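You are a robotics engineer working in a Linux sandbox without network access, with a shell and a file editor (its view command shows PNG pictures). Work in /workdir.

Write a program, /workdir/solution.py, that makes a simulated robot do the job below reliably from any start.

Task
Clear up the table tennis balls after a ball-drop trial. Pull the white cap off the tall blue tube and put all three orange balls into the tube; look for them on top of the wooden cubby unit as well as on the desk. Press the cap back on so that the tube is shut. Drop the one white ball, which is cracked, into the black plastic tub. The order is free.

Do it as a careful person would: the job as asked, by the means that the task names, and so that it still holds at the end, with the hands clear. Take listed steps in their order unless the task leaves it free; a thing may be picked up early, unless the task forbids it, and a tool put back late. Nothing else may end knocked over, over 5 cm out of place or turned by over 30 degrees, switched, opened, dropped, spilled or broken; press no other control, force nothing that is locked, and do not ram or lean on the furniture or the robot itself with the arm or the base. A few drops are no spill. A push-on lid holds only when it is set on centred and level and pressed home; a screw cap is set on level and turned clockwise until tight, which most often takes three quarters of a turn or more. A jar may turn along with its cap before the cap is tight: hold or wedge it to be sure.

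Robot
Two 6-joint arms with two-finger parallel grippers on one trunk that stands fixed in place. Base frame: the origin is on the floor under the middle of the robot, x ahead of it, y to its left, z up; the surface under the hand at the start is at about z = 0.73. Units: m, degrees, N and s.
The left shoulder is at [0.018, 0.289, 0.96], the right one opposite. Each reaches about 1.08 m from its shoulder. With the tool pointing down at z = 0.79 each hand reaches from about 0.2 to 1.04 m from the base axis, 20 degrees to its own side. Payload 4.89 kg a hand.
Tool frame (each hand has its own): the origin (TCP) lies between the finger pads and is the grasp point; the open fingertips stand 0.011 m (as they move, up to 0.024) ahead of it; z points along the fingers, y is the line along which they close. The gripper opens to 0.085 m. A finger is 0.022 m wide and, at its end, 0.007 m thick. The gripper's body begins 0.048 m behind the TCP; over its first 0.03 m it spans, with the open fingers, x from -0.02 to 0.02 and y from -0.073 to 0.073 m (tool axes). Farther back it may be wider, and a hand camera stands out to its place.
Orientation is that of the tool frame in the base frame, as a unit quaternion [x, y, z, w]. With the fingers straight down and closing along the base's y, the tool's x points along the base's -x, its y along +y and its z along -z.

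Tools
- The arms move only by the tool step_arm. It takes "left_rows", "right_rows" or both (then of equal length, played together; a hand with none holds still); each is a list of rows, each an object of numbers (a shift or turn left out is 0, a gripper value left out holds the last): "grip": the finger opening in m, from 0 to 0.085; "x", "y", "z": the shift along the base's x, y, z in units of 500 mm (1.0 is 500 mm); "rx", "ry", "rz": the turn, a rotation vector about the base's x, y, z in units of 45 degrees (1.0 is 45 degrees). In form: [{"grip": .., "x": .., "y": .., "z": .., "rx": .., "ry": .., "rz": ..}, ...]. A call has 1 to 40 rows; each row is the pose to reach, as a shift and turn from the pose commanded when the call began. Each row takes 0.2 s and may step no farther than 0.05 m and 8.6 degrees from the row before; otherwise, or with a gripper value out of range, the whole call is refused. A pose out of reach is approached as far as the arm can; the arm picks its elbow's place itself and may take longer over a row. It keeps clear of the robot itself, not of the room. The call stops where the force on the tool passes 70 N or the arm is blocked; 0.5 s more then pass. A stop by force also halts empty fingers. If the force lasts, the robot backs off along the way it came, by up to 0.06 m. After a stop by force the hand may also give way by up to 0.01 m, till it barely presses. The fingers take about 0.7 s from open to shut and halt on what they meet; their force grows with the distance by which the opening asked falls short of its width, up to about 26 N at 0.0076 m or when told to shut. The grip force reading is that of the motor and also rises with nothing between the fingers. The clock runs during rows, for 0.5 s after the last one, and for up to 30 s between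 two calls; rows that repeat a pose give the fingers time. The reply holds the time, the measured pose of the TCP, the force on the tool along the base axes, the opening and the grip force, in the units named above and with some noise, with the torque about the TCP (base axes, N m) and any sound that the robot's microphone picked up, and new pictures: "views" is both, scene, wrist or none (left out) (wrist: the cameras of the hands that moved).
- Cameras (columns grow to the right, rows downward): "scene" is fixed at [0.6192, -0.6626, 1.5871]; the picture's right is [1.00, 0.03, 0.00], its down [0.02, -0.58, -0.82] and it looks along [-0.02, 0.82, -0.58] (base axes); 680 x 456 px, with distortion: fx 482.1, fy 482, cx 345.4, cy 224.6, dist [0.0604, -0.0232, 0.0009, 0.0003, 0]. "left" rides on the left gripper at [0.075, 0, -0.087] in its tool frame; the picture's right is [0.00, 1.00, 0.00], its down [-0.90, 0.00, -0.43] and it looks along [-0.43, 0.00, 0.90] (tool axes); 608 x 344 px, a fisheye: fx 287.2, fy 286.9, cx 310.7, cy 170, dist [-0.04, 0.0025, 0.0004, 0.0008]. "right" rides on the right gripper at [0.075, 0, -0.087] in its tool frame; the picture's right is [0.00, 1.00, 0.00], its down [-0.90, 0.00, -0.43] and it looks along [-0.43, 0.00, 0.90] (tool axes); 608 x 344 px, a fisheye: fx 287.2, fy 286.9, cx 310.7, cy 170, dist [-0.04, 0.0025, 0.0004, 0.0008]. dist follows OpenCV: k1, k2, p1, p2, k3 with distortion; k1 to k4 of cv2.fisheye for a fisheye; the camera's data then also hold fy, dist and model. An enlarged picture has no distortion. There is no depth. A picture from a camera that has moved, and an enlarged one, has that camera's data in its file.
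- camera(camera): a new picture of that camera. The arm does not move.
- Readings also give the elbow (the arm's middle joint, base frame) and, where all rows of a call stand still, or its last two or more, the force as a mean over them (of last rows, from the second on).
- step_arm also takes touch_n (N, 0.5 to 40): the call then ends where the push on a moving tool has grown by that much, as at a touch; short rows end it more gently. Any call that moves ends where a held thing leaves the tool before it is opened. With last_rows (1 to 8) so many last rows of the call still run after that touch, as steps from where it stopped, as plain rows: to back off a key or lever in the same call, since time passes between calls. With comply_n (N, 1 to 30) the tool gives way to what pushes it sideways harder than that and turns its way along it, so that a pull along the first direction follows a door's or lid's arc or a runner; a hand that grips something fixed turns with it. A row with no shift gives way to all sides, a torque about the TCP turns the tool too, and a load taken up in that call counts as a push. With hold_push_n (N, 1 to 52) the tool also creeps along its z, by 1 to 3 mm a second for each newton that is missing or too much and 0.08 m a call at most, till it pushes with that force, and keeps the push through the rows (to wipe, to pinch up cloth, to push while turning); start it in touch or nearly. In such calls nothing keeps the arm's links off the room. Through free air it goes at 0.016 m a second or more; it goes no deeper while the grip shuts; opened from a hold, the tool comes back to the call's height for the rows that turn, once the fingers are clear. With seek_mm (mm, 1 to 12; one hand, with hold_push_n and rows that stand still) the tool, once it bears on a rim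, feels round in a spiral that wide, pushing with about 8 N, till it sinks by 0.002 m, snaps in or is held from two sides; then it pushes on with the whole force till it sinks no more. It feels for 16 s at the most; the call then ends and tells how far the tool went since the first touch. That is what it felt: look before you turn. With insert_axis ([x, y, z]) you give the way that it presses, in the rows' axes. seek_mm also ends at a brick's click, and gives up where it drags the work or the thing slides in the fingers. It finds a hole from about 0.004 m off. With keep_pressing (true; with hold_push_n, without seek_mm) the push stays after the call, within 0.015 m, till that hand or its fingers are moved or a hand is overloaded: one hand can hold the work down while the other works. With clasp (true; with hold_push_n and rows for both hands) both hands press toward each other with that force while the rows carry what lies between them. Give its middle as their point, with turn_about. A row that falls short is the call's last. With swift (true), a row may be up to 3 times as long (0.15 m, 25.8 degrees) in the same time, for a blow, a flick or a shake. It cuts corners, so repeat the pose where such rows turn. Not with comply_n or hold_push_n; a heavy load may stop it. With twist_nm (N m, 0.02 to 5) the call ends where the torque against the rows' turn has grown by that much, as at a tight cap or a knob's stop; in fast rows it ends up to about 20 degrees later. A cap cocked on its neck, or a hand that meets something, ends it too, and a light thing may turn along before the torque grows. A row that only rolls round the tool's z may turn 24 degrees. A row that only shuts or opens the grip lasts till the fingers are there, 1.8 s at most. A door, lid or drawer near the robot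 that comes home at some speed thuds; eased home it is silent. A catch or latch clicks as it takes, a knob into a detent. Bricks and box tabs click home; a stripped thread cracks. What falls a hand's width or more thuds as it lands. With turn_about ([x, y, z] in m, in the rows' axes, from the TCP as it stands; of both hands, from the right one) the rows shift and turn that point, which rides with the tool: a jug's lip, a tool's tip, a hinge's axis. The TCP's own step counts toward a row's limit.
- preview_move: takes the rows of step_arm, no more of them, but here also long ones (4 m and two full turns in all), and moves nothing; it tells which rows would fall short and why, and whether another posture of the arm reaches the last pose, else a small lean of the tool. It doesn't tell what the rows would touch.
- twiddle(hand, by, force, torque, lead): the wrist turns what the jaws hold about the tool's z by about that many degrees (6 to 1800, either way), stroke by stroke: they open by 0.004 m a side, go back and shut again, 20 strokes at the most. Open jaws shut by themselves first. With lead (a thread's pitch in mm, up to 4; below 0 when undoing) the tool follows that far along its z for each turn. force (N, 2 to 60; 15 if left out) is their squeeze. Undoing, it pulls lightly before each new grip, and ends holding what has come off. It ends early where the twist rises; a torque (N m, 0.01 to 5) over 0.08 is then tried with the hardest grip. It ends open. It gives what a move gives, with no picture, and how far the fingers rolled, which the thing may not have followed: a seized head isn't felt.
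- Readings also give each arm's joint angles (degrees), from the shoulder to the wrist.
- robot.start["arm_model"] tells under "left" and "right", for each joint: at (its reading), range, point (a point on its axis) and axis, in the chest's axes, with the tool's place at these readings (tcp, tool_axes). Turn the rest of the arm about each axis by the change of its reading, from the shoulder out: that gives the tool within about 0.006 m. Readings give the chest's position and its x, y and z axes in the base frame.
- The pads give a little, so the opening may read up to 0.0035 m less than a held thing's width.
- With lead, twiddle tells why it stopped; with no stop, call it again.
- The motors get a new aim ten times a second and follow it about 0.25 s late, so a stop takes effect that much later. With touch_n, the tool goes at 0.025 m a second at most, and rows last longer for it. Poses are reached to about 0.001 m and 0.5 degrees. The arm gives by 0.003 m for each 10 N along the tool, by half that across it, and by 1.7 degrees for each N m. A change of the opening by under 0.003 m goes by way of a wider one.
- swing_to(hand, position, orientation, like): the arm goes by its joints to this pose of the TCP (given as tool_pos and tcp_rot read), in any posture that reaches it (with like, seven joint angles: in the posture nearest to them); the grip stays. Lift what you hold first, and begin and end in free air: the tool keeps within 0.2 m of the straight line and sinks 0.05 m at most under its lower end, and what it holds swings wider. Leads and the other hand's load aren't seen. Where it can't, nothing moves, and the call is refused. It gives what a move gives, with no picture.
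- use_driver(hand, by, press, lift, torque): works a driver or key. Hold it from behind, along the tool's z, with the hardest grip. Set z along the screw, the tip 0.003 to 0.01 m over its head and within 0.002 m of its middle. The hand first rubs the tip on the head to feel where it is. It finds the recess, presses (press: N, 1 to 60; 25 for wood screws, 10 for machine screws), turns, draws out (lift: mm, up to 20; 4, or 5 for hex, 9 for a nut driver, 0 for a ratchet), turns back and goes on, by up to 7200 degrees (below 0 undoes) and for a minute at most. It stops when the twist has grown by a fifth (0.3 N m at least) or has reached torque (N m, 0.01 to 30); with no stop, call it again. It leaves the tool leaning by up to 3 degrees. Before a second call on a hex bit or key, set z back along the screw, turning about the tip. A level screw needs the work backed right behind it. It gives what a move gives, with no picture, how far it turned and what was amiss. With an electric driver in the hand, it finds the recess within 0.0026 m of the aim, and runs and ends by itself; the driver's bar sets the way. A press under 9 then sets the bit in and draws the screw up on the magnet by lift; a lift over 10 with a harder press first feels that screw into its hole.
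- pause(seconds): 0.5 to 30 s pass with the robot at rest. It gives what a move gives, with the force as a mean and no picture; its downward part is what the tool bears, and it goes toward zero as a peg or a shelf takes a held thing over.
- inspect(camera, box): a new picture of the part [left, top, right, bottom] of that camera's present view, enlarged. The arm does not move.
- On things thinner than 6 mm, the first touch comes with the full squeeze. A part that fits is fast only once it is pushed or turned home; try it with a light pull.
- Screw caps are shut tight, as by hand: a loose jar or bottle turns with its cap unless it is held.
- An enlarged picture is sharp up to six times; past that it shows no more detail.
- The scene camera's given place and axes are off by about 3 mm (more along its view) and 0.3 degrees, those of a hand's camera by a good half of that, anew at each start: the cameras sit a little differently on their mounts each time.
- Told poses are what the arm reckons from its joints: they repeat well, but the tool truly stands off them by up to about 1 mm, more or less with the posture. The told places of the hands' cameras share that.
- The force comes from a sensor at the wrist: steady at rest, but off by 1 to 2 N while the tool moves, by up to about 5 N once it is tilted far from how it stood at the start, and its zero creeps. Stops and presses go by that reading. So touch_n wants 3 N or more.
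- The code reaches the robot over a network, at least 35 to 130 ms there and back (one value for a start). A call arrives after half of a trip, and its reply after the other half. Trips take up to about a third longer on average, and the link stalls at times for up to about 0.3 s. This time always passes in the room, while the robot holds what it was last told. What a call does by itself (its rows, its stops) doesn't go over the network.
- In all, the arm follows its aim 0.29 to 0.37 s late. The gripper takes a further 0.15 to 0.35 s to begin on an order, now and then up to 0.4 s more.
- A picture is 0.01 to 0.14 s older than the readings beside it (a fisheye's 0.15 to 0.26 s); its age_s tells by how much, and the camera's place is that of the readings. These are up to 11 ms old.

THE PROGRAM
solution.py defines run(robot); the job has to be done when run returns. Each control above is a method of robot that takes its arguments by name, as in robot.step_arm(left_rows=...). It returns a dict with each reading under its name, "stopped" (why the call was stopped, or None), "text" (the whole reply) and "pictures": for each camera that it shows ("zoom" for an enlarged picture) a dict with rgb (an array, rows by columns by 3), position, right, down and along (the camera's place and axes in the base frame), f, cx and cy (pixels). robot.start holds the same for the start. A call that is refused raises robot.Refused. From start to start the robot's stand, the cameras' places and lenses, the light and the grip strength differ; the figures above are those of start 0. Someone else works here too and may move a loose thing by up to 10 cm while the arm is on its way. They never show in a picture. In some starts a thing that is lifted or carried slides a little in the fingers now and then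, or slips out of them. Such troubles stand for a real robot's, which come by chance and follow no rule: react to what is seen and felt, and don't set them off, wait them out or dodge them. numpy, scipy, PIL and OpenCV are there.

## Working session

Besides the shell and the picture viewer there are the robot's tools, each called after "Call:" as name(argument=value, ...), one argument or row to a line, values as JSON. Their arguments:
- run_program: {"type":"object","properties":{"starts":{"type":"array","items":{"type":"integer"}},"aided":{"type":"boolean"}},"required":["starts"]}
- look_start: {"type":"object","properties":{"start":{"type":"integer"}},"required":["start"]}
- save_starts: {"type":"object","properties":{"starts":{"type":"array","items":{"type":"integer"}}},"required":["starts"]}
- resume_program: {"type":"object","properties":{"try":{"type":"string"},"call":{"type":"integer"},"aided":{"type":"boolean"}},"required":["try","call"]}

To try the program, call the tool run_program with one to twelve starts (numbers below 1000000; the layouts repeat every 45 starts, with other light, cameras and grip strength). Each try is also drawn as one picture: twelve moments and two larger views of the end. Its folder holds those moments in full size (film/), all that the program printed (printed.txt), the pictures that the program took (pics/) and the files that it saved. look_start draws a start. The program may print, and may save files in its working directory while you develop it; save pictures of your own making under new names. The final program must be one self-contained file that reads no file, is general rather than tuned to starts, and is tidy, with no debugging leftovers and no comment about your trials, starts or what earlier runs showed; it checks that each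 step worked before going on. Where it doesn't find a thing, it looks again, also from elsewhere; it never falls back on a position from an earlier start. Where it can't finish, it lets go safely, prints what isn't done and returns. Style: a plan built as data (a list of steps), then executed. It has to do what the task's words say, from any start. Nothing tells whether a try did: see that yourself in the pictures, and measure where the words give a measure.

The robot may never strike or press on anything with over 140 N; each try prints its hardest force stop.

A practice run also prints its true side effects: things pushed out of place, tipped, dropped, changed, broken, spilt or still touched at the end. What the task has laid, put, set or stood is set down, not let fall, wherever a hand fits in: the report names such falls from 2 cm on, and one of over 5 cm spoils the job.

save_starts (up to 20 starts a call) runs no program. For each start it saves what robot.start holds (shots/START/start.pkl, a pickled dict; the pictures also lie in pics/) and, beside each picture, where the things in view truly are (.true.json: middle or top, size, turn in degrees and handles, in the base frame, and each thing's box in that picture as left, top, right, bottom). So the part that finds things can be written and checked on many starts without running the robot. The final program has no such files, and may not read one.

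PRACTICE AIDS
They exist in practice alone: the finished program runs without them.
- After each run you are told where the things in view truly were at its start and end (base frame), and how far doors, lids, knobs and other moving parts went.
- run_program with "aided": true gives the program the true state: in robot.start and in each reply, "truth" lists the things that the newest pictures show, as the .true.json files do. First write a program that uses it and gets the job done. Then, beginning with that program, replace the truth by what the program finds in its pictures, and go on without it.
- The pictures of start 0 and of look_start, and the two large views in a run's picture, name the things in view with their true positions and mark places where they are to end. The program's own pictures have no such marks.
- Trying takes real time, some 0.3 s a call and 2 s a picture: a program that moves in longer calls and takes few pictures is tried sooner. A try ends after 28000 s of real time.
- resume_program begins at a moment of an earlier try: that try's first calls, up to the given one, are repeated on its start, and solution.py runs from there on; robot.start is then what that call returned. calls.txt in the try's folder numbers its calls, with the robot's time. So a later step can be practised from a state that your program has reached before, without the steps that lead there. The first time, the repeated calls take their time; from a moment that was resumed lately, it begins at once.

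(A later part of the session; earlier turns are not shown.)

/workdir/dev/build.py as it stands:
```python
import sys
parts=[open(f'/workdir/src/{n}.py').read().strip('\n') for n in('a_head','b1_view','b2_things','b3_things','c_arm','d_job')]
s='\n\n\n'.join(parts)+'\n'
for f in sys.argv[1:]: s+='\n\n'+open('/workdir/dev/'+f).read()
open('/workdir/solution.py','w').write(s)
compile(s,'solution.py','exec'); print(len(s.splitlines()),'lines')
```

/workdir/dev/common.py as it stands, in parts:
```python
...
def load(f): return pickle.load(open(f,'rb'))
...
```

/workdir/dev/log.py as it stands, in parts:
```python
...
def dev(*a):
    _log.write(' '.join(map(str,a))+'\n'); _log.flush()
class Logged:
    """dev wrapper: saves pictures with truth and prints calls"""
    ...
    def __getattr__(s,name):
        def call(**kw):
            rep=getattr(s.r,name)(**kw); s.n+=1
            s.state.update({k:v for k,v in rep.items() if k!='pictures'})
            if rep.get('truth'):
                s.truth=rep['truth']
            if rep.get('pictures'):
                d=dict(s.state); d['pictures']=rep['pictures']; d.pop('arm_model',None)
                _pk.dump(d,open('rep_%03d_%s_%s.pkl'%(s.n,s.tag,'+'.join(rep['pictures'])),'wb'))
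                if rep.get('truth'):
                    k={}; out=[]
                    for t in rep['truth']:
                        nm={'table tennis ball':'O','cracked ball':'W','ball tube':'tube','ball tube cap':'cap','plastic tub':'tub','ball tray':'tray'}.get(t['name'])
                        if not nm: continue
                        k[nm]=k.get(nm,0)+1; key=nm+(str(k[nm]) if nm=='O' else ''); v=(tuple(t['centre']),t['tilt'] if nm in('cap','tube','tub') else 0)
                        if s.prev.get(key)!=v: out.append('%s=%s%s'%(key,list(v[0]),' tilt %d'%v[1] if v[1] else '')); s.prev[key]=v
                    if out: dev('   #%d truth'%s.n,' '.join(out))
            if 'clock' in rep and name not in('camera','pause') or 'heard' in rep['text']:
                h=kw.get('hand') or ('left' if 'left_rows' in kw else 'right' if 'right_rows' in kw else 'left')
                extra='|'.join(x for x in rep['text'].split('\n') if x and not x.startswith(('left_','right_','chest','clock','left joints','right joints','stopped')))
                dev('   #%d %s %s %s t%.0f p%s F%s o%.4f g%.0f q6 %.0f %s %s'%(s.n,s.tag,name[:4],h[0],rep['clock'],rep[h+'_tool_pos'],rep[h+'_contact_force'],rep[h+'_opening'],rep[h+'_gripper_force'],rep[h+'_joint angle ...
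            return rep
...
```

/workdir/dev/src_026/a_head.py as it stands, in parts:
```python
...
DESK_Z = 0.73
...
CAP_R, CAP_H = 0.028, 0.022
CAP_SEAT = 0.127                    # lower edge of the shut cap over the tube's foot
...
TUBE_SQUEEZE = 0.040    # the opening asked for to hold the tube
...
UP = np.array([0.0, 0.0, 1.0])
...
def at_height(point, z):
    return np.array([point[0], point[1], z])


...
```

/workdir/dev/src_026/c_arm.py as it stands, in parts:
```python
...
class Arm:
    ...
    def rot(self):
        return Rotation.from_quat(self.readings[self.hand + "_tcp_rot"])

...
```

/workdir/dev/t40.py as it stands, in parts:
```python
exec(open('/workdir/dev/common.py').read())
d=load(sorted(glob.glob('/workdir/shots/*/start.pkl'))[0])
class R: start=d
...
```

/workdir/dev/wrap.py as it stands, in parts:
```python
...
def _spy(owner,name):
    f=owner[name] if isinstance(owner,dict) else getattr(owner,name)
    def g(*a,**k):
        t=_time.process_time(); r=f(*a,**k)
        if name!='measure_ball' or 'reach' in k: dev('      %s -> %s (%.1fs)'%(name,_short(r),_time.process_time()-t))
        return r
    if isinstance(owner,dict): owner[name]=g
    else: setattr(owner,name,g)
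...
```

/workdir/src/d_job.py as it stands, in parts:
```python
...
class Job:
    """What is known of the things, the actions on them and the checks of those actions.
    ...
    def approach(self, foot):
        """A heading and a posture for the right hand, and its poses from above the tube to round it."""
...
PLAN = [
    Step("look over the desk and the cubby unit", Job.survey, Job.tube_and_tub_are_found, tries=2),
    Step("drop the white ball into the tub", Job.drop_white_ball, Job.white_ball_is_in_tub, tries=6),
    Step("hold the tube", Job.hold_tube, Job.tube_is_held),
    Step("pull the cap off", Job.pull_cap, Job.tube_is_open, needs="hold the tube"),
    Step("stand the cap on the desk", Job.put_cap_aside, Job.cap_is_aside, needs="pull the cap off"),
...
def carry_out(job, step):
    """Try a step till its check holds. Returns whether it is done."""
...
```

Call:
run_program(
  starts=[55550,9,10,11,12,13,14],
)

```text
start 55550: the program ran to its end; ended at 266 s after 176 calls; force stops 0; side effects: none; picture: runs/029_start55550/film.png
truly, at the start (base frame, m): ball tube middle [0.5, -0.12, 0.797], turned 180.0 degrees; table tennis ball middle [0.942, 0.13, 1.046], turned 44.0 degrees; table tennis ball middle [0.57, 0.085, 0.754], turned -15.0 degrees; table tennis ball middle [0.585, 0.02, 0.754], turned 179.0 degrees; cracked ball middle [0.646, 0.003, 0.751], turned -83.0 degrees; plastic tub middle [0.817, 0.212, 0.956], turned 180.0 degrees; ball tube cap middle [0.5, -0.12, 0.868], turned 180.0 degrees
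truly, at the end (base frame, m): ball tube middle [0.5, -0.12, 0.797], turned -180.0 degrees; plastic tub middle [0.817, 0.212, 0.956], turned 180.0 degrees; ball tube cap middle [0.5, -0.12, 0.868], turned 180.0 degrees; usb stick middle [0.586, -0.125, 0.734], turned -110.0 degrees; gamepad plug middle [0.673, -0.361, 0.742], turned 13.0 degrees; ball tray middle [0.61, 0.07, 0.746], turned 180.0 degrees; wooden riser middle [0.817, 0.212, 0.809], turned 180.0 degrees
truly, parts that move: glue gun trigger slides from 0 (shut) to 7 (open) mm: -0 at the start, -0 to -0 on the way, -0 at the end; glue gun power button slides from 0 (shut) to 2 (open) mm: -0 at the start, -0 to -0 on the way, -0 at the end; space bar slides from 0 (shut) to 1 (open) mm: -0 at the start, -0 to -0 on the way, -0 at the end
The job is done.

start 9: the program ran to its end; ended at 395 s after 224 calls; force stops 0; side effects: none; picture: runs/029_start9/film.png
truly, at the start (base frame, m): ball tube middle [0.55, -0.12, 0.797], turned 180.0 degrees; table tennis ball middle [0.992, 0.13, 1.046], turned 44.0 degrees; table tennis ball middle [0.62, 0.085, 0.754], turned -15.0 degrees; table tennis ball middle [0.635, 0.02, 0.754], turned 179.0 degrees; cracked ball middle [0.696, 0.003, 0.751], turned -83.0 degrees; plastic tub middle [0.867, 0.212, 0.956], turned 180.0 degrees; ball tube cap middle [0.55, -0.12, 0.868], turned 180.0 degrees
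truly, at the end (base frame, m): ball tube middle [0.55, -0.12, 0.797], turned -180.0 degrees; plastic tub middle [0.867, 0.212, 0.956], turned 180.0 degrees; ball tube cap middle [0.55, -0.12, 0.868], turned 98.0 degrees; usb stick middle [0.636, -0.125, 0.734], turned -110.0 degrees; gamepad plug middle [0.723, -0.361, 0.742], turned 13.0 degrees; ball tray middle [0.66, 0.07, 0.746], turned 180.0 degrees
truly, parts that move: space bar slides from 0 (shut) to 1 (open) mm: -0 at the start, -0 to -0 on the way, -0 at the end
Trying to press the cap back on: the cap stood on its side, and has been laid flat
The job is done.

start 10: the program ran to its end; ended at 496 s after 287 calls; force stops 0; side effects: none; picture: runs/029_start10/film.png
truly, at the start (base frame, m): ball tube middle [0.5, -0.07, 0.797], turned 180.0 degrees; table tennis ball middle [0.942, 0.18, 1.046], turned 44.0 degrees; table tennis ball middle [0.57, 0.135, 0.754], turned -15.0 degrees; table tennis ball middle [0.585, 0.07, 0.754], turned 179.0 degrees; cracked ball middle [0.646, 0.053, 0.751], turned -83.0 degrees; plastic tub middle [0.817, 0.262, 0.956], turned 180.0 degrees
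truly, at the end (base frame, m): ball tube middle [0.5, -0.071, 0.797], turned 180.0 degrees; plastic tub middle [0.817, 0.262, 0.956], turned 180.0 degrees; ball tube cap middle [0.5, -0.071, 0.868], turned 55.0 degrees; usb stick middle [0.586, -0.075, 0.734], turned -110.0 degrees; gamepad plug middle [0.673, -0.311, 0.742], turned 13.0 degrees; ball tray middle [0.61, 0.12, 0.746], turned 180.0 degrees; wooden riser middle [0.817, 0.262, 0.809], turned 180.0 degrees
truly, parts that move: glue gun trigger slides from 0 (shut) to 7 (open) mm: -0 at the start, -0 to -0 on the way, -0 at the end; glue gun power button slides from 0 (shut) to 2 (open) mm: -0 at the start, -0 to -0 on the way, -0 at the end; space bar slides from 0 (shut) to 1 (open) mm: -0 at the start, -0 to -0 on the way, -0 at the end
Trying to press the cap back on: the cap stood on its side, and has been laid flat
Trying to press the cap back on: the cap only lay on the rim, and has been turned over
The job is done.

start 11: the program ran to its end; ended at 469 s after 259 calls; force stops 0; side effects: none; picture: runs/029_start11/film.png
truly, at the start (base frame, m): ball tube middle [0.5, -0.12, 0.797], turned 180.0 degrees; table tennis ball middle [0.942, 0.13, 1.046], turned 44.0 degrees; table tennis ball middle [0.57, 0.085, 0.754], turned -15.0 degrees; table tennis ball middle [0.585, 0.02, 0.754], turned 179.0 degrees; cracked ball middle [0.646, 0.003, 0.751], turned -83.0 degrees; plastic tub middle [0.817, 0.212, 0.956], turned 180.0 degrees; ball tube cap middle [0.5, -0.12, 0.868], turned 180.0 degrees
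truly, at the end (base frame, m): ball tube middle [0.5, -0.119, 0.797], turned -179.0 degrees; cracked ball middle [0.823, 0.194, 0.909], turned -22.0 degrees; plastic tub middle [0.817, 0.212, 0.956], turned 180.0 degrees; ball tube cap middle [0.5, -0.119, 0.868], turned 58.0 degrees; usb stick middle [0.586, -0.125, 0.734], turned -110.0 degrees; gamepad plug middle [0.673, -0.361, 0.742], turned 13.0 degrees; ball tray middle [0.61, 0.07, 0.746], turned -180.0 degrees; wooden riser middle [0.817, 0.212, 0.809], turned 180.0 degrees
truly, parts that move: space bar slides from 0 (shut) to 1 (open) mm: -0 at the start, -0 to -0 on the way, -0 at the end
Trying to press the cap back on: the cap stood on its side, and has been laid flat
Trying to press the cap back on: the cap only lay on the rim, and has been turned over
The job is done.

start 12: the program ran to its end; ended at 487 s after 278 calls; force stops 0; side effects: none; picture: runs/029_start12/film.png
truly, at the start (base frame, m): ball tube middle [0.55, -0.12, 0.797], turned -180.0 degrees; table tennis ball middle [0.992, 0.13, 1.046], turned 44.0 degrees; table tennis ball middle [0.62, 0.085, 0.754], turned -15.0 degrees; table tennis ball middle [0.635, 0.02, 0.754], turned 179.0 degrees; cracked ball middle [0.696, 0.003, 0.751], turned -83.0 degrees; plastic tub middle [0.867, 0.212, 0.956], turned -180.0 degrees; ball tube cap middle [0.55, -0.12, 0.868], turned -180.0 degrees
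truly, at the end (base frame, m): ball tube middle [0.551, -0.119, 0.797], turned -180.0 degrees; cracked ball middle [0.877, 0.23, 0.909], turned -40.0 degrees; plastic tub middle [0.867, 0.212, 0.956], turned 180.0 degrees; ball tube cap middle [0.551, -0.119, 0.868], turned 106.0 degrees; usb stick middle [0.636, -0.125, 0.734], turned -110.0 degrees; gamepad plug middle [0.723, -0.361, 0.742], turned 13.0 degrees; ball tray middle [0.66, 0.069, 0.746], turned 180.0 degrees
truly, parts that move: glue gun trigger slides from 0 (shut) to 7 (open) mm: -0 at the start, -0 to -0 on the way, -0 at the end; space bar slides from 0 (shut) to 1 (open) mm: -0 at the start, -0 to -0 on the way, -0 at the end
Trying to press the cap back on: the cap stood on its side, and has been laid flat
Trying to press the cap back on: the cap only lay on the rim, and has been turned over
The job is done.

start 13: the program ran to its end; ended at 395 s after 224 calls; force stops 0; side effects: none; picture: runs/029_start13/film.png
truly, at the start (base frame, m): ball tube middle [0.5, -0.07, 0.797], turned -180.0 degrees; table tennis ball middle [0.942, 0.18, 1.046], turned 44.0 degrees; table tennis ball middle [0.57, 0.135, 0.754], turned -15.0 degrees; table tennis ball middle [0.585, 0.07, 0.754], turned 179.0 degrees; cracked ball middle [0.646, 0.053, 0.751], turned -83.0 degrees; plastic tub middle [0.817, 0.262, 0.956], turned -180.0 degrees; ball tube cap middle [0.5, -0.07, 0.868], turned -180.0 degrees
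truly, at the end (base frame, m): ball tube middle [0.501, -0.07, 0.797], turned 179.0 degrees; cracked ball middle [0.829, 0.261, 0.909], turned -31.0 degrees; plastic tub middle [0.817, 0.262, 0.956], turned 180.0 degrees; ball tube cap middle [0.501, -0.07, 0.868], turned 109.0 degrees; usb stick middle [0.586, -0.075, 0.734], turned -110.0 degrees; gamepad plug middle [0.673, -0.311, 0.742], turned 13.0 degrees; ball tray middle [0.61, 0.119, 0.746], turned 180.0 degrees; wooden riser middle [0.817, 0.262, 0.809], turned 180.0 degrees
truly, parts that move: glue gun power button slides from 0 (shut) to 2 (open) mm: -0 at the start, -0 to -0 on the way, -0 at the end; space bar slides from 0 (shut) to 1 (open) mm: -0 at the start, -0 to -0 on the way, -0 at the end
Trying to press the cap back on: the cap stood on its side, and has been laid flat
The job is done.

start 14: the program ran to its end; ended at 485 s after 278 calls; force stops 0; side effects: none; picture: runs/029_start14/film.png
truly, at the start (base frame, m): ball tube middle [0.5, -0.12, 0.797], turned -180.0 degrees; table tennis ball middle [0.942, 0.13, 1.046], turned 44.0 degrees; table tennis ball middle [0.57, 0.085, 0.754], turned -15.0 degrees; table tennis ball middle [0.585, 0.02, 0.754], turned 179.0 degrees; cracked ball middle [0.646, 0.003, 0.751], turned -83.0 degrees; plastic tub middle [0.817, 0.212, 0.956], turned -180.0 degrees; ball tube cap middle [0.5, -0.12, 0.868], turned -180.0 degrees
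truly, at the end (base frame, m): ball tube middle [0.5, -0.12, 0.797], turned -179.0 degrees; cracked ball middle [0.825, 0.211, 0.909], turned -32.0 degrees; plastic tub middle [0.817, 0.212, 0.956], turned 180.0 degrees; ball tube cap middle [0.5, -0.12, 0.868], turned 71.0 degrees; usb stick middle [0.586, -0.125, 0.734], turned -110.0 degrees; gamepad plug middle [0.673, -0.361, 0.742], turned 13.0 degrees; ball tray middle [0.611, 0.07, 0.746], turned -180.0 degrees; wooden riser middle [0.817, 0.212, 0.809], turned -180.0 degrees
truly, parts that move: glue gun trigger slides from 0 (shut) to 7 (open) mm: -0 at the start, -0 to -0 on the way, -0 at the end; space bar slides from 0 (shut) to 1 (open) mm: -0 at the start, -0 to -0 on the way, -0 at the end
Trying to press the cap back on: the cap stood on its side, and has been laid flat
Trying to press the cap back on: the cap only lay on the rim, and has been turned over
The job is done.
```

```bash
cd /workdir; cat dev/verify.py; python3 dev/verify.py 'runs/029_*' dev/v029.png; for s in 9 10 11 12 13 14; do echo == $s; grep -E "^!!|find_fallen" runs/029_start$s/log.txt | cut -c1-260; done
```

```text
"""contact sheet per try: view into the tub, last view down the tube, side view of the shut cap"""
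import sys, glob, json, cv2, numpy as np, os
rows=[]
for d in sorted(glob.glob(sys.argv[1])):
    pics=[(f,json.load(open(f))) for f in sorted(glob.glob(d+'/pics/*.json')) if not f.endswith('true.json')]
    def pos(j): return np.array(j.get('position') or j['camera']['position'])
    R=[(f,j) for f,j in pics if 'right' in os.path.basename(f)]
    L=[(f,j) for f,j in pics if 'left' in os.path.basename(f)]
    first_right=R[1][0] if len(R)>1 else 'z'
    tub=[f for f,j in L if f<first_right and pos(j)[0]>0.62 and 1.15<pos(j)[2]<1.26][-1:]
    down=[f for f,j in L if 1.0<pos(j)[2]<1.03 and pos(j)[1]<-0.0 and abs(pos(j)[0]-0.52)<0.12]
    ims=[]
    for f,box in [(tub[0] if tub else None,(210,0,410,200)),(down[-1] if down else None,(260,0,360,100)),(R[-2][0],(180,20,440,280))]:
        im=np.zeros((160,160,3),np.uint8) if f is None else cv2.resize(cv2.imread(f[:-4]+'png')[box[1]:box[3],box[0]:box[2]],(160,160),interpolation=cv2.INTER_AREA)
        ims.append(im)
    im=np.hstack(ims); cv2.putText(im,d.split('start')[-1],(3,14),0,0.5,(0,255,255),1); rows.append(im)
while len(rows)%3: rows.append(rows[0]*0)
cv2.imwrite(sys.argv[2],np.vstack([np.hstack(rows[i:i+3]) for i in range(0,len(rows),3)]))
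== 9
!! inject at white
!! injected
!! inject at press
      find_fallen_cap -> [[0.5541, [0.435 0.136 0.759], 70], [0.4118, [0.6103 0.1826 0.759 ], 90], [0.3380, [ 0.6205 -0.0064  0.759 ], 110], [0.2392, [0.44   0.1783 0.759 ], None], [0.2235, [0.3165 0.0517 0.759 ], 0]] (2.4s)
!! picked; on side True
!! cap on side at [0.4112 0.1729 0.758 ] -67.74067727622524
!! injected
      find_fallen_cap -> [[0.4392, [0.408  0.1729 0.759 ], 110], [0.3462, [0.6245 0.1842 0.759 ], 70], [0.3160, [0.5951 0.2668 0.759 ], 100], [0.2849, [0.5532 0.0832 0.759 ], 150], [0.2402, [0.5362 0.3708 0.759 ], 130]] (2.2s)
!! Trying to press the cap back on: the cap stood on its side, and has been laid flat
!! The job is done.
== 10
!! inject at white
!! injected
!! inject at press
      find_fallen_cap -> [[0.5123, [0.4337 0.1836 0.759 ], 70], [0.4770, [0.6082 0.2315 0.759 ], 100], [0.4198, [0.5587 0.1851 0.759 ], 0], [0.3203, [ 0.6153 -0.0123  0.759 ], 170], [0.3057, [0.504  0.1174 0.759 ], 20]] (1.8s)
!! picked; on side True
!! cap on side at [0.6321 0.2676 0.758 ] 82.28178965224606
!! injected
      find_fallen_cap -> [[0.5581, [0.6321 0.265  0.759 ], 80], [0.3737, [ 0.8175 -0.2114  0.759 ], None], [0.3340, [ 0.4207 -0.0828  0.759 ], None], [0.2884, [0.6368 0.5408 0.759 ], 150], [0.2842, [0.561  0.1919 0.759 ], None]] (9.1s)
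      find_fallen_cap -> [[0.5751, [0.6327 0.2679 0.759 ], 80], [0.5486, [0.5948 0.3857 0.759 ], 170], [0.4639, [0.5818 0.3415 0.759 ], 170], [0.3375, [0.6598 0.2344 0.759 ], 60], [0.2831, [0.5772 0.2366 0.759 ], 90]] (2.6s)
!! Trying to press the cap back on: the cap stood on its side, and has been laid flat
!! Trying to press the cap back on: the cap only lay on the rim, and has been turned over
!! The job is done.
== 11
!! inject at white
!! injected
!! inject at press
      find_fallen_cap -> [[0.5711, [0.4403 0.1343 0.759 ], 60], [0.4617, [0.612  0.1828 0.759 ], 100], [0.3214, [ 0.5886 -0.0661  0.759 ], 160], [0.2662, [0.4293 0.2173 0.759 ], 60], [0.2164, [0.5109 0.0377 0.759 ], 150]] (2.4s)
!! picked; on side True
!! cap on side at [0.4963 0.1051 0.758 ] 29.578332983172402
!! injected
      find_fallen_cap -> [[0.6743, [0.4967 0.1074 0.759 ], 30], [0.4758, [0.5695 0.1546 0.759 ], 80], [0.2317, [0.5148 0.0056 0.759 ], 140], [0.2204, [0.4309 0.2311 0.759 ], 120], [0.2074, [0.6077 0.3112 0.759 ], 0]] (1.7s)
!! Trying to press the cap back on: the cap stood on its side, and has been laid flat
!! Trying to press the cap back on: the cap only lay on the rim, and has been turned over
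!! The job is done.
== 12
!! inject at white
!! injected
!! inject at press
      find_fallen_cap -> [[0.6026, [0.4509 0.1312 0.759 ], 70], [0.3957, [0.6047 0.1803 0.759 ], 100], [0.2530, [0.4794 0.1973 0.759 ], 120], [0.2376, [0.5495 0.0604 0.759 ], 140], [0.2169, [0.5882 0.1425 0.759 ], 170]] (2.4s)
!! picked; on side True
!! cap on side at [0.6642 0.0889 0.76  ] -25.149838566263867
!! injected
      find_fallen_cap -> [[0.6525, [0.6648 0.0872 0.759 ], 150], [0.2779, [0.6863 0.5037 0.759 ], 140], [0.2720, [ 0.7069 -0.2735  0.759 ], 30], [0.2158, [ 0.3014 -0.2507  0.759 ], 170]] (10.8s)
      find_fallen_cap -> [[0.7310, [0.6666 0.085  0.759 ], 150], [0.4607, [0.6036 0.0661 0.759 ], 0], [0.4512, [0.6264 0.1793 0.759 ], 90], [0.3469, [ 0.5744 -0.0019  0.759 ], 170], [0.2461, [0.7708 0.1528 0.759 ], 150]] (2.5s)
!! Trying to press the cap back on: the cap stood on its side, and has been laid flat
!! Trying to press the cap back on: the cap only lay on the rim, and has been turned over
!! The job is done.
== 13
!! inject at white
!! injected
!! inject at press
      find_fallen_cap -> [[0.5870, [0.4389 0.1802 0.759 ], 70], [0.5095, [0.6226 0.1976 0.759 ], 100], [0.2816, [0.6166 0.0487 0.759 ], 110], [0.2658, [0.5496 0.1813 0.759 ], 0], [0.2513, [ 0.4449 -0.02    0.759 ], 150]] (2.3s)
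!! picked; on side True
!! cap on side at [0.43   0.1285 0.758 ] -77.11150316826902
!! injected
      find_fallen_cap -> [[0.6495, [0.4311 0.1273 0.759 ], 100], [0.3707, [0.5631 0.1955 0.759 ], None], [0.3044, [0.5016 0.0742 0.759 ], 140], [0.2974, [0.3985 0.2096 0.759 ], 150], [0.2829, [0.5552 0.3108 0.759 ], 110]] (2.2s)
!! Trying to press the cap back on: the cap stood on its side, and has been laid flat
!! The job is done.
== 14
!! inject at white
!! injected
!! inject at press
      find_fallen_cap -> [[0.4977, [0.4419 0.138  0.759 ], 70], [0.4642, [0.6304 0.1842 0.759 ], 90], [0.3690, [0.558  0.1589 0.759 ], 100], [0.3457, [ 0.5926 -0.0693  0.759 ], None], [0.2413, [ 0.507  -0.0067  0.759 ], 130]] (2.3s)
!! picked; on side True
!! cap on side at [0.4138 0.0822 0.758 ] -45.18116438836236
!! injected
      find_fallen_cap -> [[0.4388, [0.4122 0.0767 0.759 ], 130], [0.3838, [ 0.8166 -0.275   0.759 ], None], [0.3049, [0.5609 0.1347 0.759 ], None], [0.2777, [0.531  0.5424 0.759 ], 140], [0.2775, [ 0.6395 -0.2735  0.759 ], 30]] (10.8s)
      find_fallen_cap -> [[0.5698, [0.4168 0.0814 0.759 ], 140], [0.4073, [0.5597 0.1772 0.759 ], 100], [0.2777, [ 0.4462 -0.0852  0.759 ], 140], [0.2438, [ 0.5272 -0.0388  0.759 ], 50], [0.2386, [0.5097 0.0397 0.759 ], 10]] (1.8s)
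!! Trying to press the cap back on: the cap stood on its side, and has been laid flat
!! Trying to press the cap back on: the cap only lay on the rim, and has been turned over
!! The job is done.
```

View /workdir/dev/v029.png

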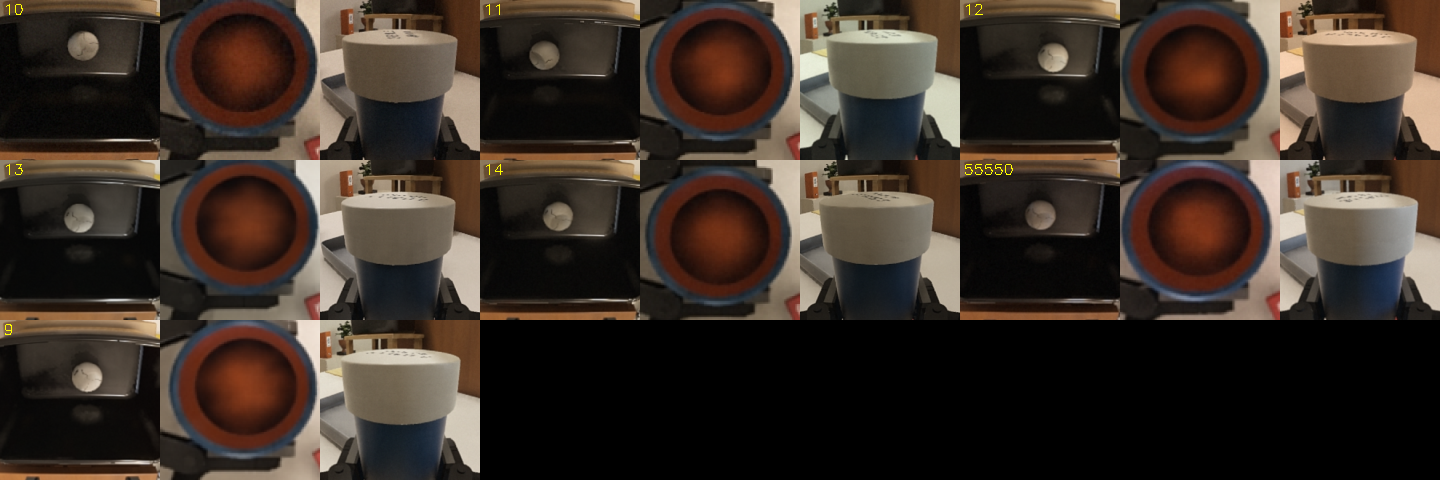

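```bash
cd /workdir; ls shots | head -3; ls shots/1 2>/dev/null; cat > dev/res1.py <<'EOF'
# dev: carry on from the moment at which the cap has just been lost
_MODEL=%r
def run(robot):
    st=robot.start
    st.setdefault('arm_model',_MODEL); st.setdefault('chest position',[0,0.0001,0.9599])
    st['pictures']={c:robot.camera(camera=c)['pictures'][c] for c in('scene','left','right')}
    robot=Logged(robot); G=globals()
    for n in('find_caps','find_balls','count_in_tube','measure_cap_from_side','find_fallen_cap'): _spy(G,n)
    job=Job(robot); left,right=job.left,job.right
    job.tube=at_height(right.pos,DESK_Z); z=right.rot.apply(UP); job.heading=float(np.degrees(np.arctan2(z[1],z[0])))
    h,P,(above,between,before,_)=job.approach(job.tube); right.posture=P; job.way_out=[before,between,above]
    right.asked=TUBE_SQUEEZE; left.asked=0.04; job.tub=np.array([0.817,0.212,1.024,0.0])
    job.seat=(job.tube+(CAP_SEAT+CAP_H+0.001)*UP,job.tube+CAP_SEAT*UP)
    job.leads['cap']=[np.array([0.43,job.tube[1]+0.18,DESK_Z+CAP_H])]
    for step in PLAN[5:]:
        dev('==',step.name); print(step.name,carry_out(job,step))
EOF
python3 - <<'EOF'
import pickle,glob
st=pickle.load(open(sorted(glob.glob('/workdir/shots/*/start.pkl'))[0],'rb'))
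s=open('/workdir/dev/res1.py').read().replace('%r',repr(st['arm_model']),1)
open('/workdir/dev/res1.py','w').write(s)
EOF
python3 dev/build.py log.py wrap.py res1.py
```

```text
0
1
10
pics
start.pkl
1610 lines
```

Call:
resume_program(
  try="026_start55550",
  call=64,
)

```text
start 55550: the program ran to its end; ended at 316 s after 137 calls; force stops 0; side effects: none; picture: runs/030_start55550/film.png
truly, at the start (base frame, m): ball tube middle [0.5, -0.12, 0.797], turned 180.0 degrees; table tennis ball middle [0.942, 0.13, 1.046], turned 44.0 degrees; table tennis ball middle [0.57, 0.085, 0.754], turned -15.0 degrees; table tennis ball middle [0.585, 0.02, 0.754], turned 179.0 degrees; cracked ball middle [0.646, 0.003, 0.751], turned -83.0 degrees; plastic tub middle [0.817, 0.212, 0.956], turned 180.0 degrees; ball tube cap middle [0.5, -0.12, 0.868], turned 180.0 degrees
truly, at the end (base frame, m): ball tube middle [0.5, -0.121, 0.797], turned -180.0 degrees; plastic tub middle [0.817, 0.212, 0.956], turned 180.0 degrees; ball tube cap middle [0.5, -0.121, 0.868], turned 160.0 degrees; usb stick middle [0.586, -0.125, 0.734], turned -110.0 degrees; gamepad plug middle [0.673, -0.361, 0.742], turned 13.0 degrees; ball tray middle [0.61, 0.07, 0.746], turned -180.0 degrees; wooden riser middle [0.817, 0.212, 0.809], turned 180.0 degrees
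truly, parts that move: glue gun trigger slides from 0 (shut) to 7 (open) mm: -0 at the start, -0 to -0 on the way, -0 at the end; glue gun power button slides from 0 (shut) to 2 (open) mm: -0 at the start, -0 to -0 on the way, -0 at the end; space bar slides from 0 (shut) to 1 (open) mm: -0 at the start, -0 to -0 on the way, -0 at the end
put the first orange ball into the tube True
put the second orange ball into the tube True
put the third orange ball into the tube True
Trying to press the cap back on: the cap stood on its side, and has been laid flat
press the cap back on True
take the left hand away True
let go of the tube True
```

```bash
cd /workdir; python3 dev/build.py; python3 -m pyflakes solution.py 2>&1 | head; awk 'length>112' solution.py; grep -nE "dev\(|truth|open\(|pickle|start [0-9]|TODO|print\(" solution.py; python3 - <<'EOF'
import re,ast
s=open('/workdir/solution.py').read(); t=ast.parse(s)
names=[n.name for n in ast.walk(t) if isinstance(n,(ast.FunctionDef,ast.ClassDef))]+[x.id for n in t.body if isinstance(n,ast.Assign) for x in ast.walk(n.targets[0]) if isinstance(x,ast.Name)]
print([n for n in names if len(re.findall(r'\b'+n+r'\b',s))<2])
EOF
cp solution.py dev/solution_031.py; rm -rf dev/src_031; cp -r src dev/src_031
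```

```text
1523 lines
python3.13: No module named pyflakes
1364:        if self.tube_is_open():
1372:    def tube_is_open(self):
1376:        if not self.held and not self.tube_is_open():
1381:        return not self.held and self.tube_is_open()
1430:        if not self.held and self.tube_is_open():
1501:        print(f"Trying to {purpose}: {trouble}")
1523:    print("Not done: " + "; ".join(undone) if undone else "The job is done.")
[]
```

Call:
run_program(
  starts=[500,612,7013,8114,12345,23456,34567,45678,156789,267890,378901,489012],
)

```text
start 500: the program ran to its end; ended at 245 s after 163 calls; force stops 0; side effects: none; picture: runs/031_start500/film.png
truly, at the start (base frame, m): ball tube middle [0.5, -0.12, 0.797], turned -180.0 degrees; table tennis ball middle [0.942, 0.13, 1.046], turned 44.0 degrees; table tennis ball middle [0.57, 0.085, 0.754], turned -15.0 degrees; table tennis ball middle [0.585, 0.02, 0.754], turned 179.0 degrees; cracked ball middle [0.646, 0.003, 0.751], turned -83.0 degrees; plastic tub middle [0.817, 0.212, 0.956], turned -180.0 degrees
truly, at the end (base frame, m): ball tube middle [0.501, -0.12, 0.797], turned -180.0 degrees; cracked ball middle [0.824, 0.205, 0.909], turned -17.0 degrees; plastic tub middle [0.817, 0.212, 0.956], turned -180.0 degrees; ball tube cap middle [0.501, -0.12, 0.868], turned 180.0 degrees; usb stick middle [0.586, -0.125, 0.734], turned -110.0 degrees; gamepad plug middle [0.673, -0.361, 0.742], turned 13.0 degrees; ball tray middle [0.61, 0.07, 0.746], turned -180.0 degrees; wooden riser middle [0.817, 0.212, 0.809], turned -180.0 degrees
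truly, parts that move: space bar slides from 0 (shut) to 1 (open) mm: -0 at the start, -0 to -0 on the way, -0 at the end
The job is done.

start 612: the program ran to its end; ended at 248 s after 163 calls; force stops 0; side effects: none; picture: runs/031_start612/film.png
truly, at the start (base frame, m): ball tube middle [0.5, -0.12, 0.797], turned 180.0 degrees; table tennis ball middle [0.942, 0.13, 1.046], turned 44.0 degrees; table tennis ball middle [0.57, 0.085, 0.754], turned -15.0 degrees; table tennis ball middle [0.585, 0.02, 0.754], turned 179.0 degrees; cracked ball middle [0.646, 0.003, 0.751], turned -83.0 degrees; plastic tub middle [0.817, 0.212, 0.956], turned 180.0 degrees; ball tube cap middle [0.5, -0.12, 0.868], turned 180.0 degrees
truly, at the end (base frame, m): ball tube middle [0.5, -0.12, 0.797], turned -180.0 degrees; cracked ball middle [0.823, 0.212, 0.908], turned -31.0 degrees; plastic tub middle [0.817, 0.212, 0.956], turned 180.0 degrees; ball tube cap middle [0.5, -0.12, 0.868], turned -180.0 degrees; usb stick middle [0.586, -0.125, 0.734], turned -110.0 degrees; gamepad plug middle [0.673, -0.361, 0.742], turned 13.0 degrees; ball tray middle [0.611, 0.07, 0.746], turned -180.0 degrees; wooden riser middle [0.817, 0.212, 0.809], turned 180.0 degrees
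truly, parts that move: glue gun trigger slides from 0 (shut) to 7 (open) mm: -0 at the start, -0 to -0 on the way, -0 at the end; glue gun power button slides from 0 (shut) to 2 (open) mm: -0 at the start, -0 to -0 on the way, -0 at the end; space bar slides from 0 (shut) to 1 (open) mm: -0 at the start, -0 to -0 on the way, -0 at the end
The job is done.

start 7013: the program ran to its end; ended at 244 s after 163 calls; force stops 0; side effects: none; picture: runs/031_start7013/film.png
truly, at the start (base frame, m): ball tube middle [0.5, -0.12, 0.797], turned 180.0 degrees; table tennis ball middle [0.942, 0.13, 1.046], turned 44.0 degrees; table tennis ball middle [0.57, 0.085, 0.754], turned -15.0 degrees; table tennis ball middle [0.585, 0.02, 0.754], turned 179.0 degrees; cracked ball middle [0.646, 0.003, 0.751], turned -83.0 degrees; plastic tub middle [0.817, 0.212, 0.956], turned 180.0 degrees; ball tube cap middle [0.5, -0.12, 0.868], turned 180.0 degrees
truly, at the end (base frame, m): ball tube middle [0.5, -0.12, 0.797], turned -180.0 degrees; cracked ball middle [0.824, 0.217, 0.908], turned -28.0 degrees; plastic tub middle [0.817, 0.212, 0.956], turned 180.0 degrees; ball tube cap middle [0.5, -0.12, 0.868], turned 180.0 degrees; usb stick middle [0.586, -0.125, 0.734], turned -110.0 degrees; gamepad plug middle [0.673, -0.361, 0.742], turned 13.0 degrees; ball tray middle [0.61, 0.07, 0.746], turned -180.0 degrees; wooden riser middle [0.817, 0.212, 0.809], turned 180.0 degrees
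truly, parts that move: space bar slides from 0 (shut) to 1 (open) mm: -0 at the start, -0 to -0 on the way, -0 at the end
The job is done.

start 8114: the program ran to its end; ended at 243 s after 163 calls; force stops 0; side effects: none; picture: runs/031_start8114/film.png
truly, at the start (base frame, m): ball tube middle [0.5, -0.12, 0.797], turned 180.0 degrees; table tennis ball middle [0.942, 0.13, 1.046], turned 44.0 degrees; table tennis ball middle [0.57, 0.085, 0.754], turned -15.0 degrees; table tennis ball middle [0.585, 0.02, 0.754], turned 179.0 degrees; cracked ball middle [0.646, 0.003, 0.751], turned -83.0 degrees; plastic tub middle [0.817, 0.212, 0.956], turned 180.0 degrees; ball tube cap middle [0.5, -0.12, 0.868], turned 180.0 degrees
truly, at the end (base frame, m): ball tube middle [0.5, -0.12, 0.797], turned -180.0 degrees; cracked ball middle [0.825, 0.216, 0.908], turned -28.0 degrees; plastic tub middle [0.817, 0.212, 0.956], turned 180.0 degrees; ball tube cap middle [0.5, -0.12, 0.868], turned -180.0 degrees; usb stick middle [0.586, -0.125, 0.734], turned -110.0 degrees; gamepad plug middle [0.673, -0.361, 0.742], turned 13.0 degrees; ball tray middle [0.61, 0.07, 0.746], turned -180.0 degrees; wooden riser middle [0.817, 0.212, 0.809], turned 180.0 degrees
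truly, parts that move: glue gun trigger slides from 0 (shut) to 7 (open) mm: -0 at the start, -0 to -0 on the way, -0 at the end; glue gun power button slides from 0 (shut) to 2 (open) mm: -0 at the start, -0 to -0 on the way, -0 at the end; space bar slides from 0 (shut) to 1 (open) mm: -0 at the start, -0 to -0 on the way, -0 at the end
The job is done.

start 12345: the program ran to its end; ended at 258 s after 163 calls; force stops 0; side effects: none; picture: runs/031_start12345/film.png
truly, at the start (base frame, m): ball tube middle [0.55, -0.12, 0.797], turned -180.0 degrees; table tennis ball middle [0.992, 0.13, 1.046], turned 44.0 degrees; table tennis ball middle [0.62, 0.085, 0.754], turned -15.0 degrees; table tennis ball middle [0.635, 0.02, 0.754], turned 179.0 degrees; cracked ball middle [0.696, 0.003, 0.751], turned -83.0 degrees; plastic tub middle [0.867, 0.212, 0.956], turned -180.0 degrees
truly, at the end (base frame, m): ball tube middle [0.55, -0.12, 0.797], turned -180.0 degrees; cracked ball middle [0.875, 0.211, 0.909], turned -30.0 degrees; plastic tub middle [0.867, 0.212, 0.956], turned 180.0 degrees; ball tube cap middle [0.55, -0.12, 0.868], turned -179.0 degrees; usb stick middle [0.636, -0.125, 0.734], turned -110.0 degrees; gamepad plug middle [0.723, -0.361, 0.742], turned 13.0 degrees; ball tray middle [0.66, 0.07, 0.746], turned 180.0 degrees
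truly, parts that move: glue gun trigger slides from 0 (shut) to 7 (open) mm: -0 at the start, -0 to -0 on the way, -0 at the end; space bar slides from 0 (shut) to 1 (open) mm: -0 at the start, -0 to -0 on the way, -0 at the end
The job is done.

start 23456: the program ran to its end; ended at 244 s after 163 calls; force stops 0; side effects: none; picture: runs/031_start23456/film.png
truly, at the start (base frame, m): ball tube middle [0.5, -0.12, 0.797], turned 180.0 degrees; table tennis ball middle [0.942, 0.13, 1.046], turned 44.0 degrees; table tennis ball middle [0.57, 0.085, 0.754], turned -15.0 degrees; table tennis ball middle [0.585, 0.02, 0.754], turned 179.0 degrees; cracked ball middle [0.646, 0.003, 0.751], turned -83.0 degrees; plastic tub middle [0.817, 0.212, 0.956], turned 180.0 degrees; ball tube cap middle [0.5, -0.12, 0.868], turned 180.0 degrees
truly, at the end (base frame, m): ball tube middle [0.5, -0.12, 0.797], turned -180.0 degrees; cracked ball middle [0.825, 0.216, 0.908], turned -29.0 degrees; plastic tub middle [0.817, 0.212, 0.956], turned 180.0 degrees; ball tube cap middle [0.5, -0.12, 0.868], turned -179.0 degrees; usb stick middle [0.586, -0.125, 0.734], turned -110.0 degrees; gamepad plug middle [0.673, -0.361, 0.742], turned 13.0 degrees; ball tray middle [0.61, 0.07, 0.746], turned -180.0 degrees; wooden riser middle [0.817, 0.212, 0.809], turned 180.0 degrees
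truly, parts that move: glue gun power button slides from 0 (shut) to 2 (open) mm: -0 at the start, -0 to -0 on the way, -0 at the end; space bar slides from 0 (shut) to 1 (open) mm: -0 at the start, -0 to -0 on the way, -0 at the end
The job is done.

start 34567: the program ran to its end; ended at 251 s after 163 calls; force stops 0; side effects: none; picture: runs/031_start34567/film.png
truly, at the start (base frame, m): ball tube middle [0.5, -0.07, 0.797], turned 180.0 degrees; table tennis ball middle [0.942, 0.18, 1.046], turned 44.0 degrees; table tennis ball middle [0.57, 0.135, 0.754], turned -15.0 degrees; table tennis ball middle [0.585, 0.07, 0.754], turned 179.0 degrees; cracked ball middle [0.646, 0.053, 0.751], turned -83.0 degrees; plastic tub middle [0.817, 0.262, 0.956], turned 180.0 degrees; ball tube cap middle [0.5, -0.07, 0.868], turned 180.0 degrees
truly, at the end (base frame, m): ball tube middle [0.5, -0.07, 0.797], turned 180.0 degrees; cracked ball middle [0.829, 0.269, 0.908], turned -27.0 degrees; plastic tub middle [0.817, 0.262, 0.956], turned 180.0 degrees; ball tube cap middle [0.5, -0.07, 0.868], turned 177.0 degrees; usb stick middle [0.586, -0.075, 0.734], turned -110.0 degrees; gamepad plug middle [0.673, -0.311, 0.742], turned 13.0 degrees; ball tray middle [0.61, 0.12, 0.746], turned 180.0 degrees; wooden riser middle [0.817, 0.262, 0.809], turned 180.0 degrees
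truly, parts that move: space bar slides from 0 (shut) to 1 (open) mm: -0 at the start, -0 to -0 on the way, -0 at the end
The job is done.

start 45678: the program ran to its end; ended at 255 s after 163 calls; force stops 0; side effects: none; picture: runs/031_start45678/film.png
truly, at the start (base frame, m): ball tube middle [0.55, -0.12, 0.797], turned -180.0 degrees; table tennis ball middle [0.992, 0.13, 1.046], turned 44.0 degrees; table tennis ball middle [0.62, 0.085, 0.754], turned -15.0 degrees; table tennis ball middle [0.635, 0.02, 0.754], turned 179.0 degrees; cracked ball middle [0.696, 0.003, 0.751], turned -83.0 degrees; plastic tub middle [0.867, 0.212, 0.956], turned -180.0 degrees
truly, at the end (base frame, m): ball tube middle [0.55, -0.12, 0.797], turned -180.0 degrees; cracked ball middle [0.876, 0.219, 0.909], turned -31.0 degrees; plastic tub middle [0.867, 0.212, 0.956], turned 180.0 degrees; ball tube cap middle [0.55, -0.12, 0.868], turned -180.0 degrees; usb stick middle [0.636, -0.125, 0.734], turned -110.0 degrees; gamepad plug middle [0.723, -0.361, 0.742], turned 13.0 degrees; ball tray middle [0.66, 0.07, 0.746], turned -180.0 degrees
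truly, parts that move: space bar slides from 0 (shut) to 1 (open) mm: -0 at the start, -0 to -0 on the way, -0 at the end
The job is done.

start 156789: the program ran to its end; ended at 250 s after 163 calls; force stops 0; side effects: none; picture: runs/031_start156789/film.png
truly, at the start (base frame, m): ball tube middle [0.55, -0.12, 0.797], turned 180.0 degrees; table tennis ball middle [0.992, 0.13, 1.046], turned 44.0 degrees; table tennis ball middle [0.62, 0.085, 0.754], turned -15.0 degrees; table tennis ball middle [0.635, 0.02, 0.754], turned 179.0 degrees; cracked ball middle [0.696, 0.003, 0.751], turned -83.0 degrees; plastic tub middle [0.867, 0.212, 0.956], turned 180.0 degrees
truly, at the end (base frame, m): ball tube middle [0.551, -0.12, 0.797], turned 180.0 degrees; plastic tub middle [0.867, 0.212, 0.956], turned 180.0 degrees; ball tube cap middle [0.551, -0.12, 0.868], turned -179.0 degrees; usb stick middle [0.636, -0.125, 0.734], turned -110.0 degrees; gamepad plug middle [0.723, -0.361, 0.742], turned 13.0 degrees; ball tray middle [0.66, 0.07, 0.746], turned 180.0 degrees
truly, parts that move: space bar slides from 0 (shut) to 1 (open) mm: -0 at the start, -0 to -0 on the way, -0 at the end
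The job is done.

start 267890: the program ran to its end; ended at 251 s after 163 calls; force stops 0; side effects: none; picture: runs/031_start267890/film.png
truly, at the start (base frame, m): ball tube middle [0.5, -0.12, 0.797], turned -180.0 degrees; table tennis ball middle [0.942, 0.13, 1.046], turned 44.0 degrees; table tennis ball middle [0.57, 0.085, 0.754], turned -15.0 degrees; table tennis ball middle [0.585, 0.02, 0.754], turned 179.0 degrees; cracked ball middle [0.646, 0.003, 0.751], turned -83.0 degrees; plastic tub middle [0.817, 0.212, 0.956], turned -180.0 degrees
truly, at the end (base frame, m): ball tube middle [0.5, -0.12, 0.797], turned -180.0 degrees; cracked ball middle [0.825, 0.217, 0.908], turned -29.0 degrees; plastic tub middle [0.817, 0.212, 0.956], turned -180.0 degrees; ball tube cap middle [0.5, -0.12, 0.868], turned -180.0 degrees; usb stick middle [0.586, -0.125, 0.734], turned -110.0 degrees; gamepad plug middle [0.673, -0.361, 0.742], turned 13.0 degrees; ball tray middle [0.61, 0.07, 0.746], turned -180.0 degrees; wooden riser middle [0.817, 0.212, 0.809], turned -180.0 degrees
truly, parts that move: space bar slides from 0 (shut) to 1 (open) mm: -0 at the start, -0 to -0 on the way, -0 at the end
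The job is done.

start 378901: the program ran to its end; ended at 248 s after 163 calls; force stops 0; side effects: none; picture: runs/031_start378901/film.png
truly, at the start (base frame, m): ball tube middle [0.5, -0.07, 0.797], turned -180.0 degrees; table tennis ball middle [0.942, 0.18, 1.046], turned 44.0 degrees; table tennis ball middle [0.57, 0.135, 0.754], turned -15.0 degrees; table tennis ball middle [0.585, 0.07, 0.754], turned 179.0 degrees; cracked ball middle [0.646, 0.053, 0.751], turned -83.0 degrees; plastic tub middle [0.817, 0.262, 0.956], turned -180.0 degrees
truly, at the end (base frame, m): ball tube middle [0.5, -0.07, 0.797], turned 180.0 degrees; cracked ball middle [0.832, 0.265, 0.909], turned -38.0 degrees; plastic tub middle [0.817, 0.262, 0.956], turned -180.0 degrees; ball tube cap middle [0.5, -0.07, 0.868], turned 176.0 degrees; usb stick middle [0.586, -0.075, 0.734], turned -110.0 degrees; gamepad plug middle [0.673, -0.311, 0.742], turned 13.0 degrees; ball tray middle [0.61, 0.12, 0.746], turned 180.0 degrees; wooden riser middle [0.817, 0.262, 0.809], turned -180.0 degrees
truly, parts that move: space bar slides from 0 (shut) to 1 (open) mm: -0 at the start, -0 to -0 on the way, -0 at the end
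The job is done.

start 489012: the program ran to its end; ended at 251 s after 163 calls; force stops 0; side effects: none; picture: runs/031_start489012/film.png
truly, at the start (base frame, m): ball tube middle [0.5, -0.12, 0.797], turned -180.0 degrees; table tennis ball middle [0.942, 0.13, 1.046], turned 44.0 degrees; table tennis ball middle [0.57, 0.085, 0.754], turned -15.0 degrees; table tennis ball middle [0.585, 0.02, 0.754], turned 179.0 degrees; cracked ball middle [0.646, 0.003, 0.751], turned -83.0 degrees; plastic tub middle [0.817, 0.212, 0.956], turned -180.0 degrees
truly, at the end (base frame, m): ball tube middle [0.5, -0.12, 0.797], turned -180.0 degrees; plastic tub middle [0.817, 0.212, 0.956], turned -180.0 degrees; ball tube cap middle [0.5, -0.12, 0.868], turned -178.0 degrees; usb stick middle [0.586, -0.125, 0.734], turned -110.0 degrees; gamepad plug middle [0.673, -0.361, 0.742], turned 13.0 degrees; ball tray middle [0.61, 0.07, 0.746], turned -180.0 degrees; wooden riser middle [0.817, 0.212, 0.809], turned -180.0 degrees
truly, parts that move: space bar slides from 0 (shut) to 1 (open) mm: -0 at the start, -0 to -0 on the way, -0 at the end
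The job is done.
```

```bash
cd /workdir; python3 dev/verify.py 'runs/031_*' dev/v031.png
```

```text
(no output)
```

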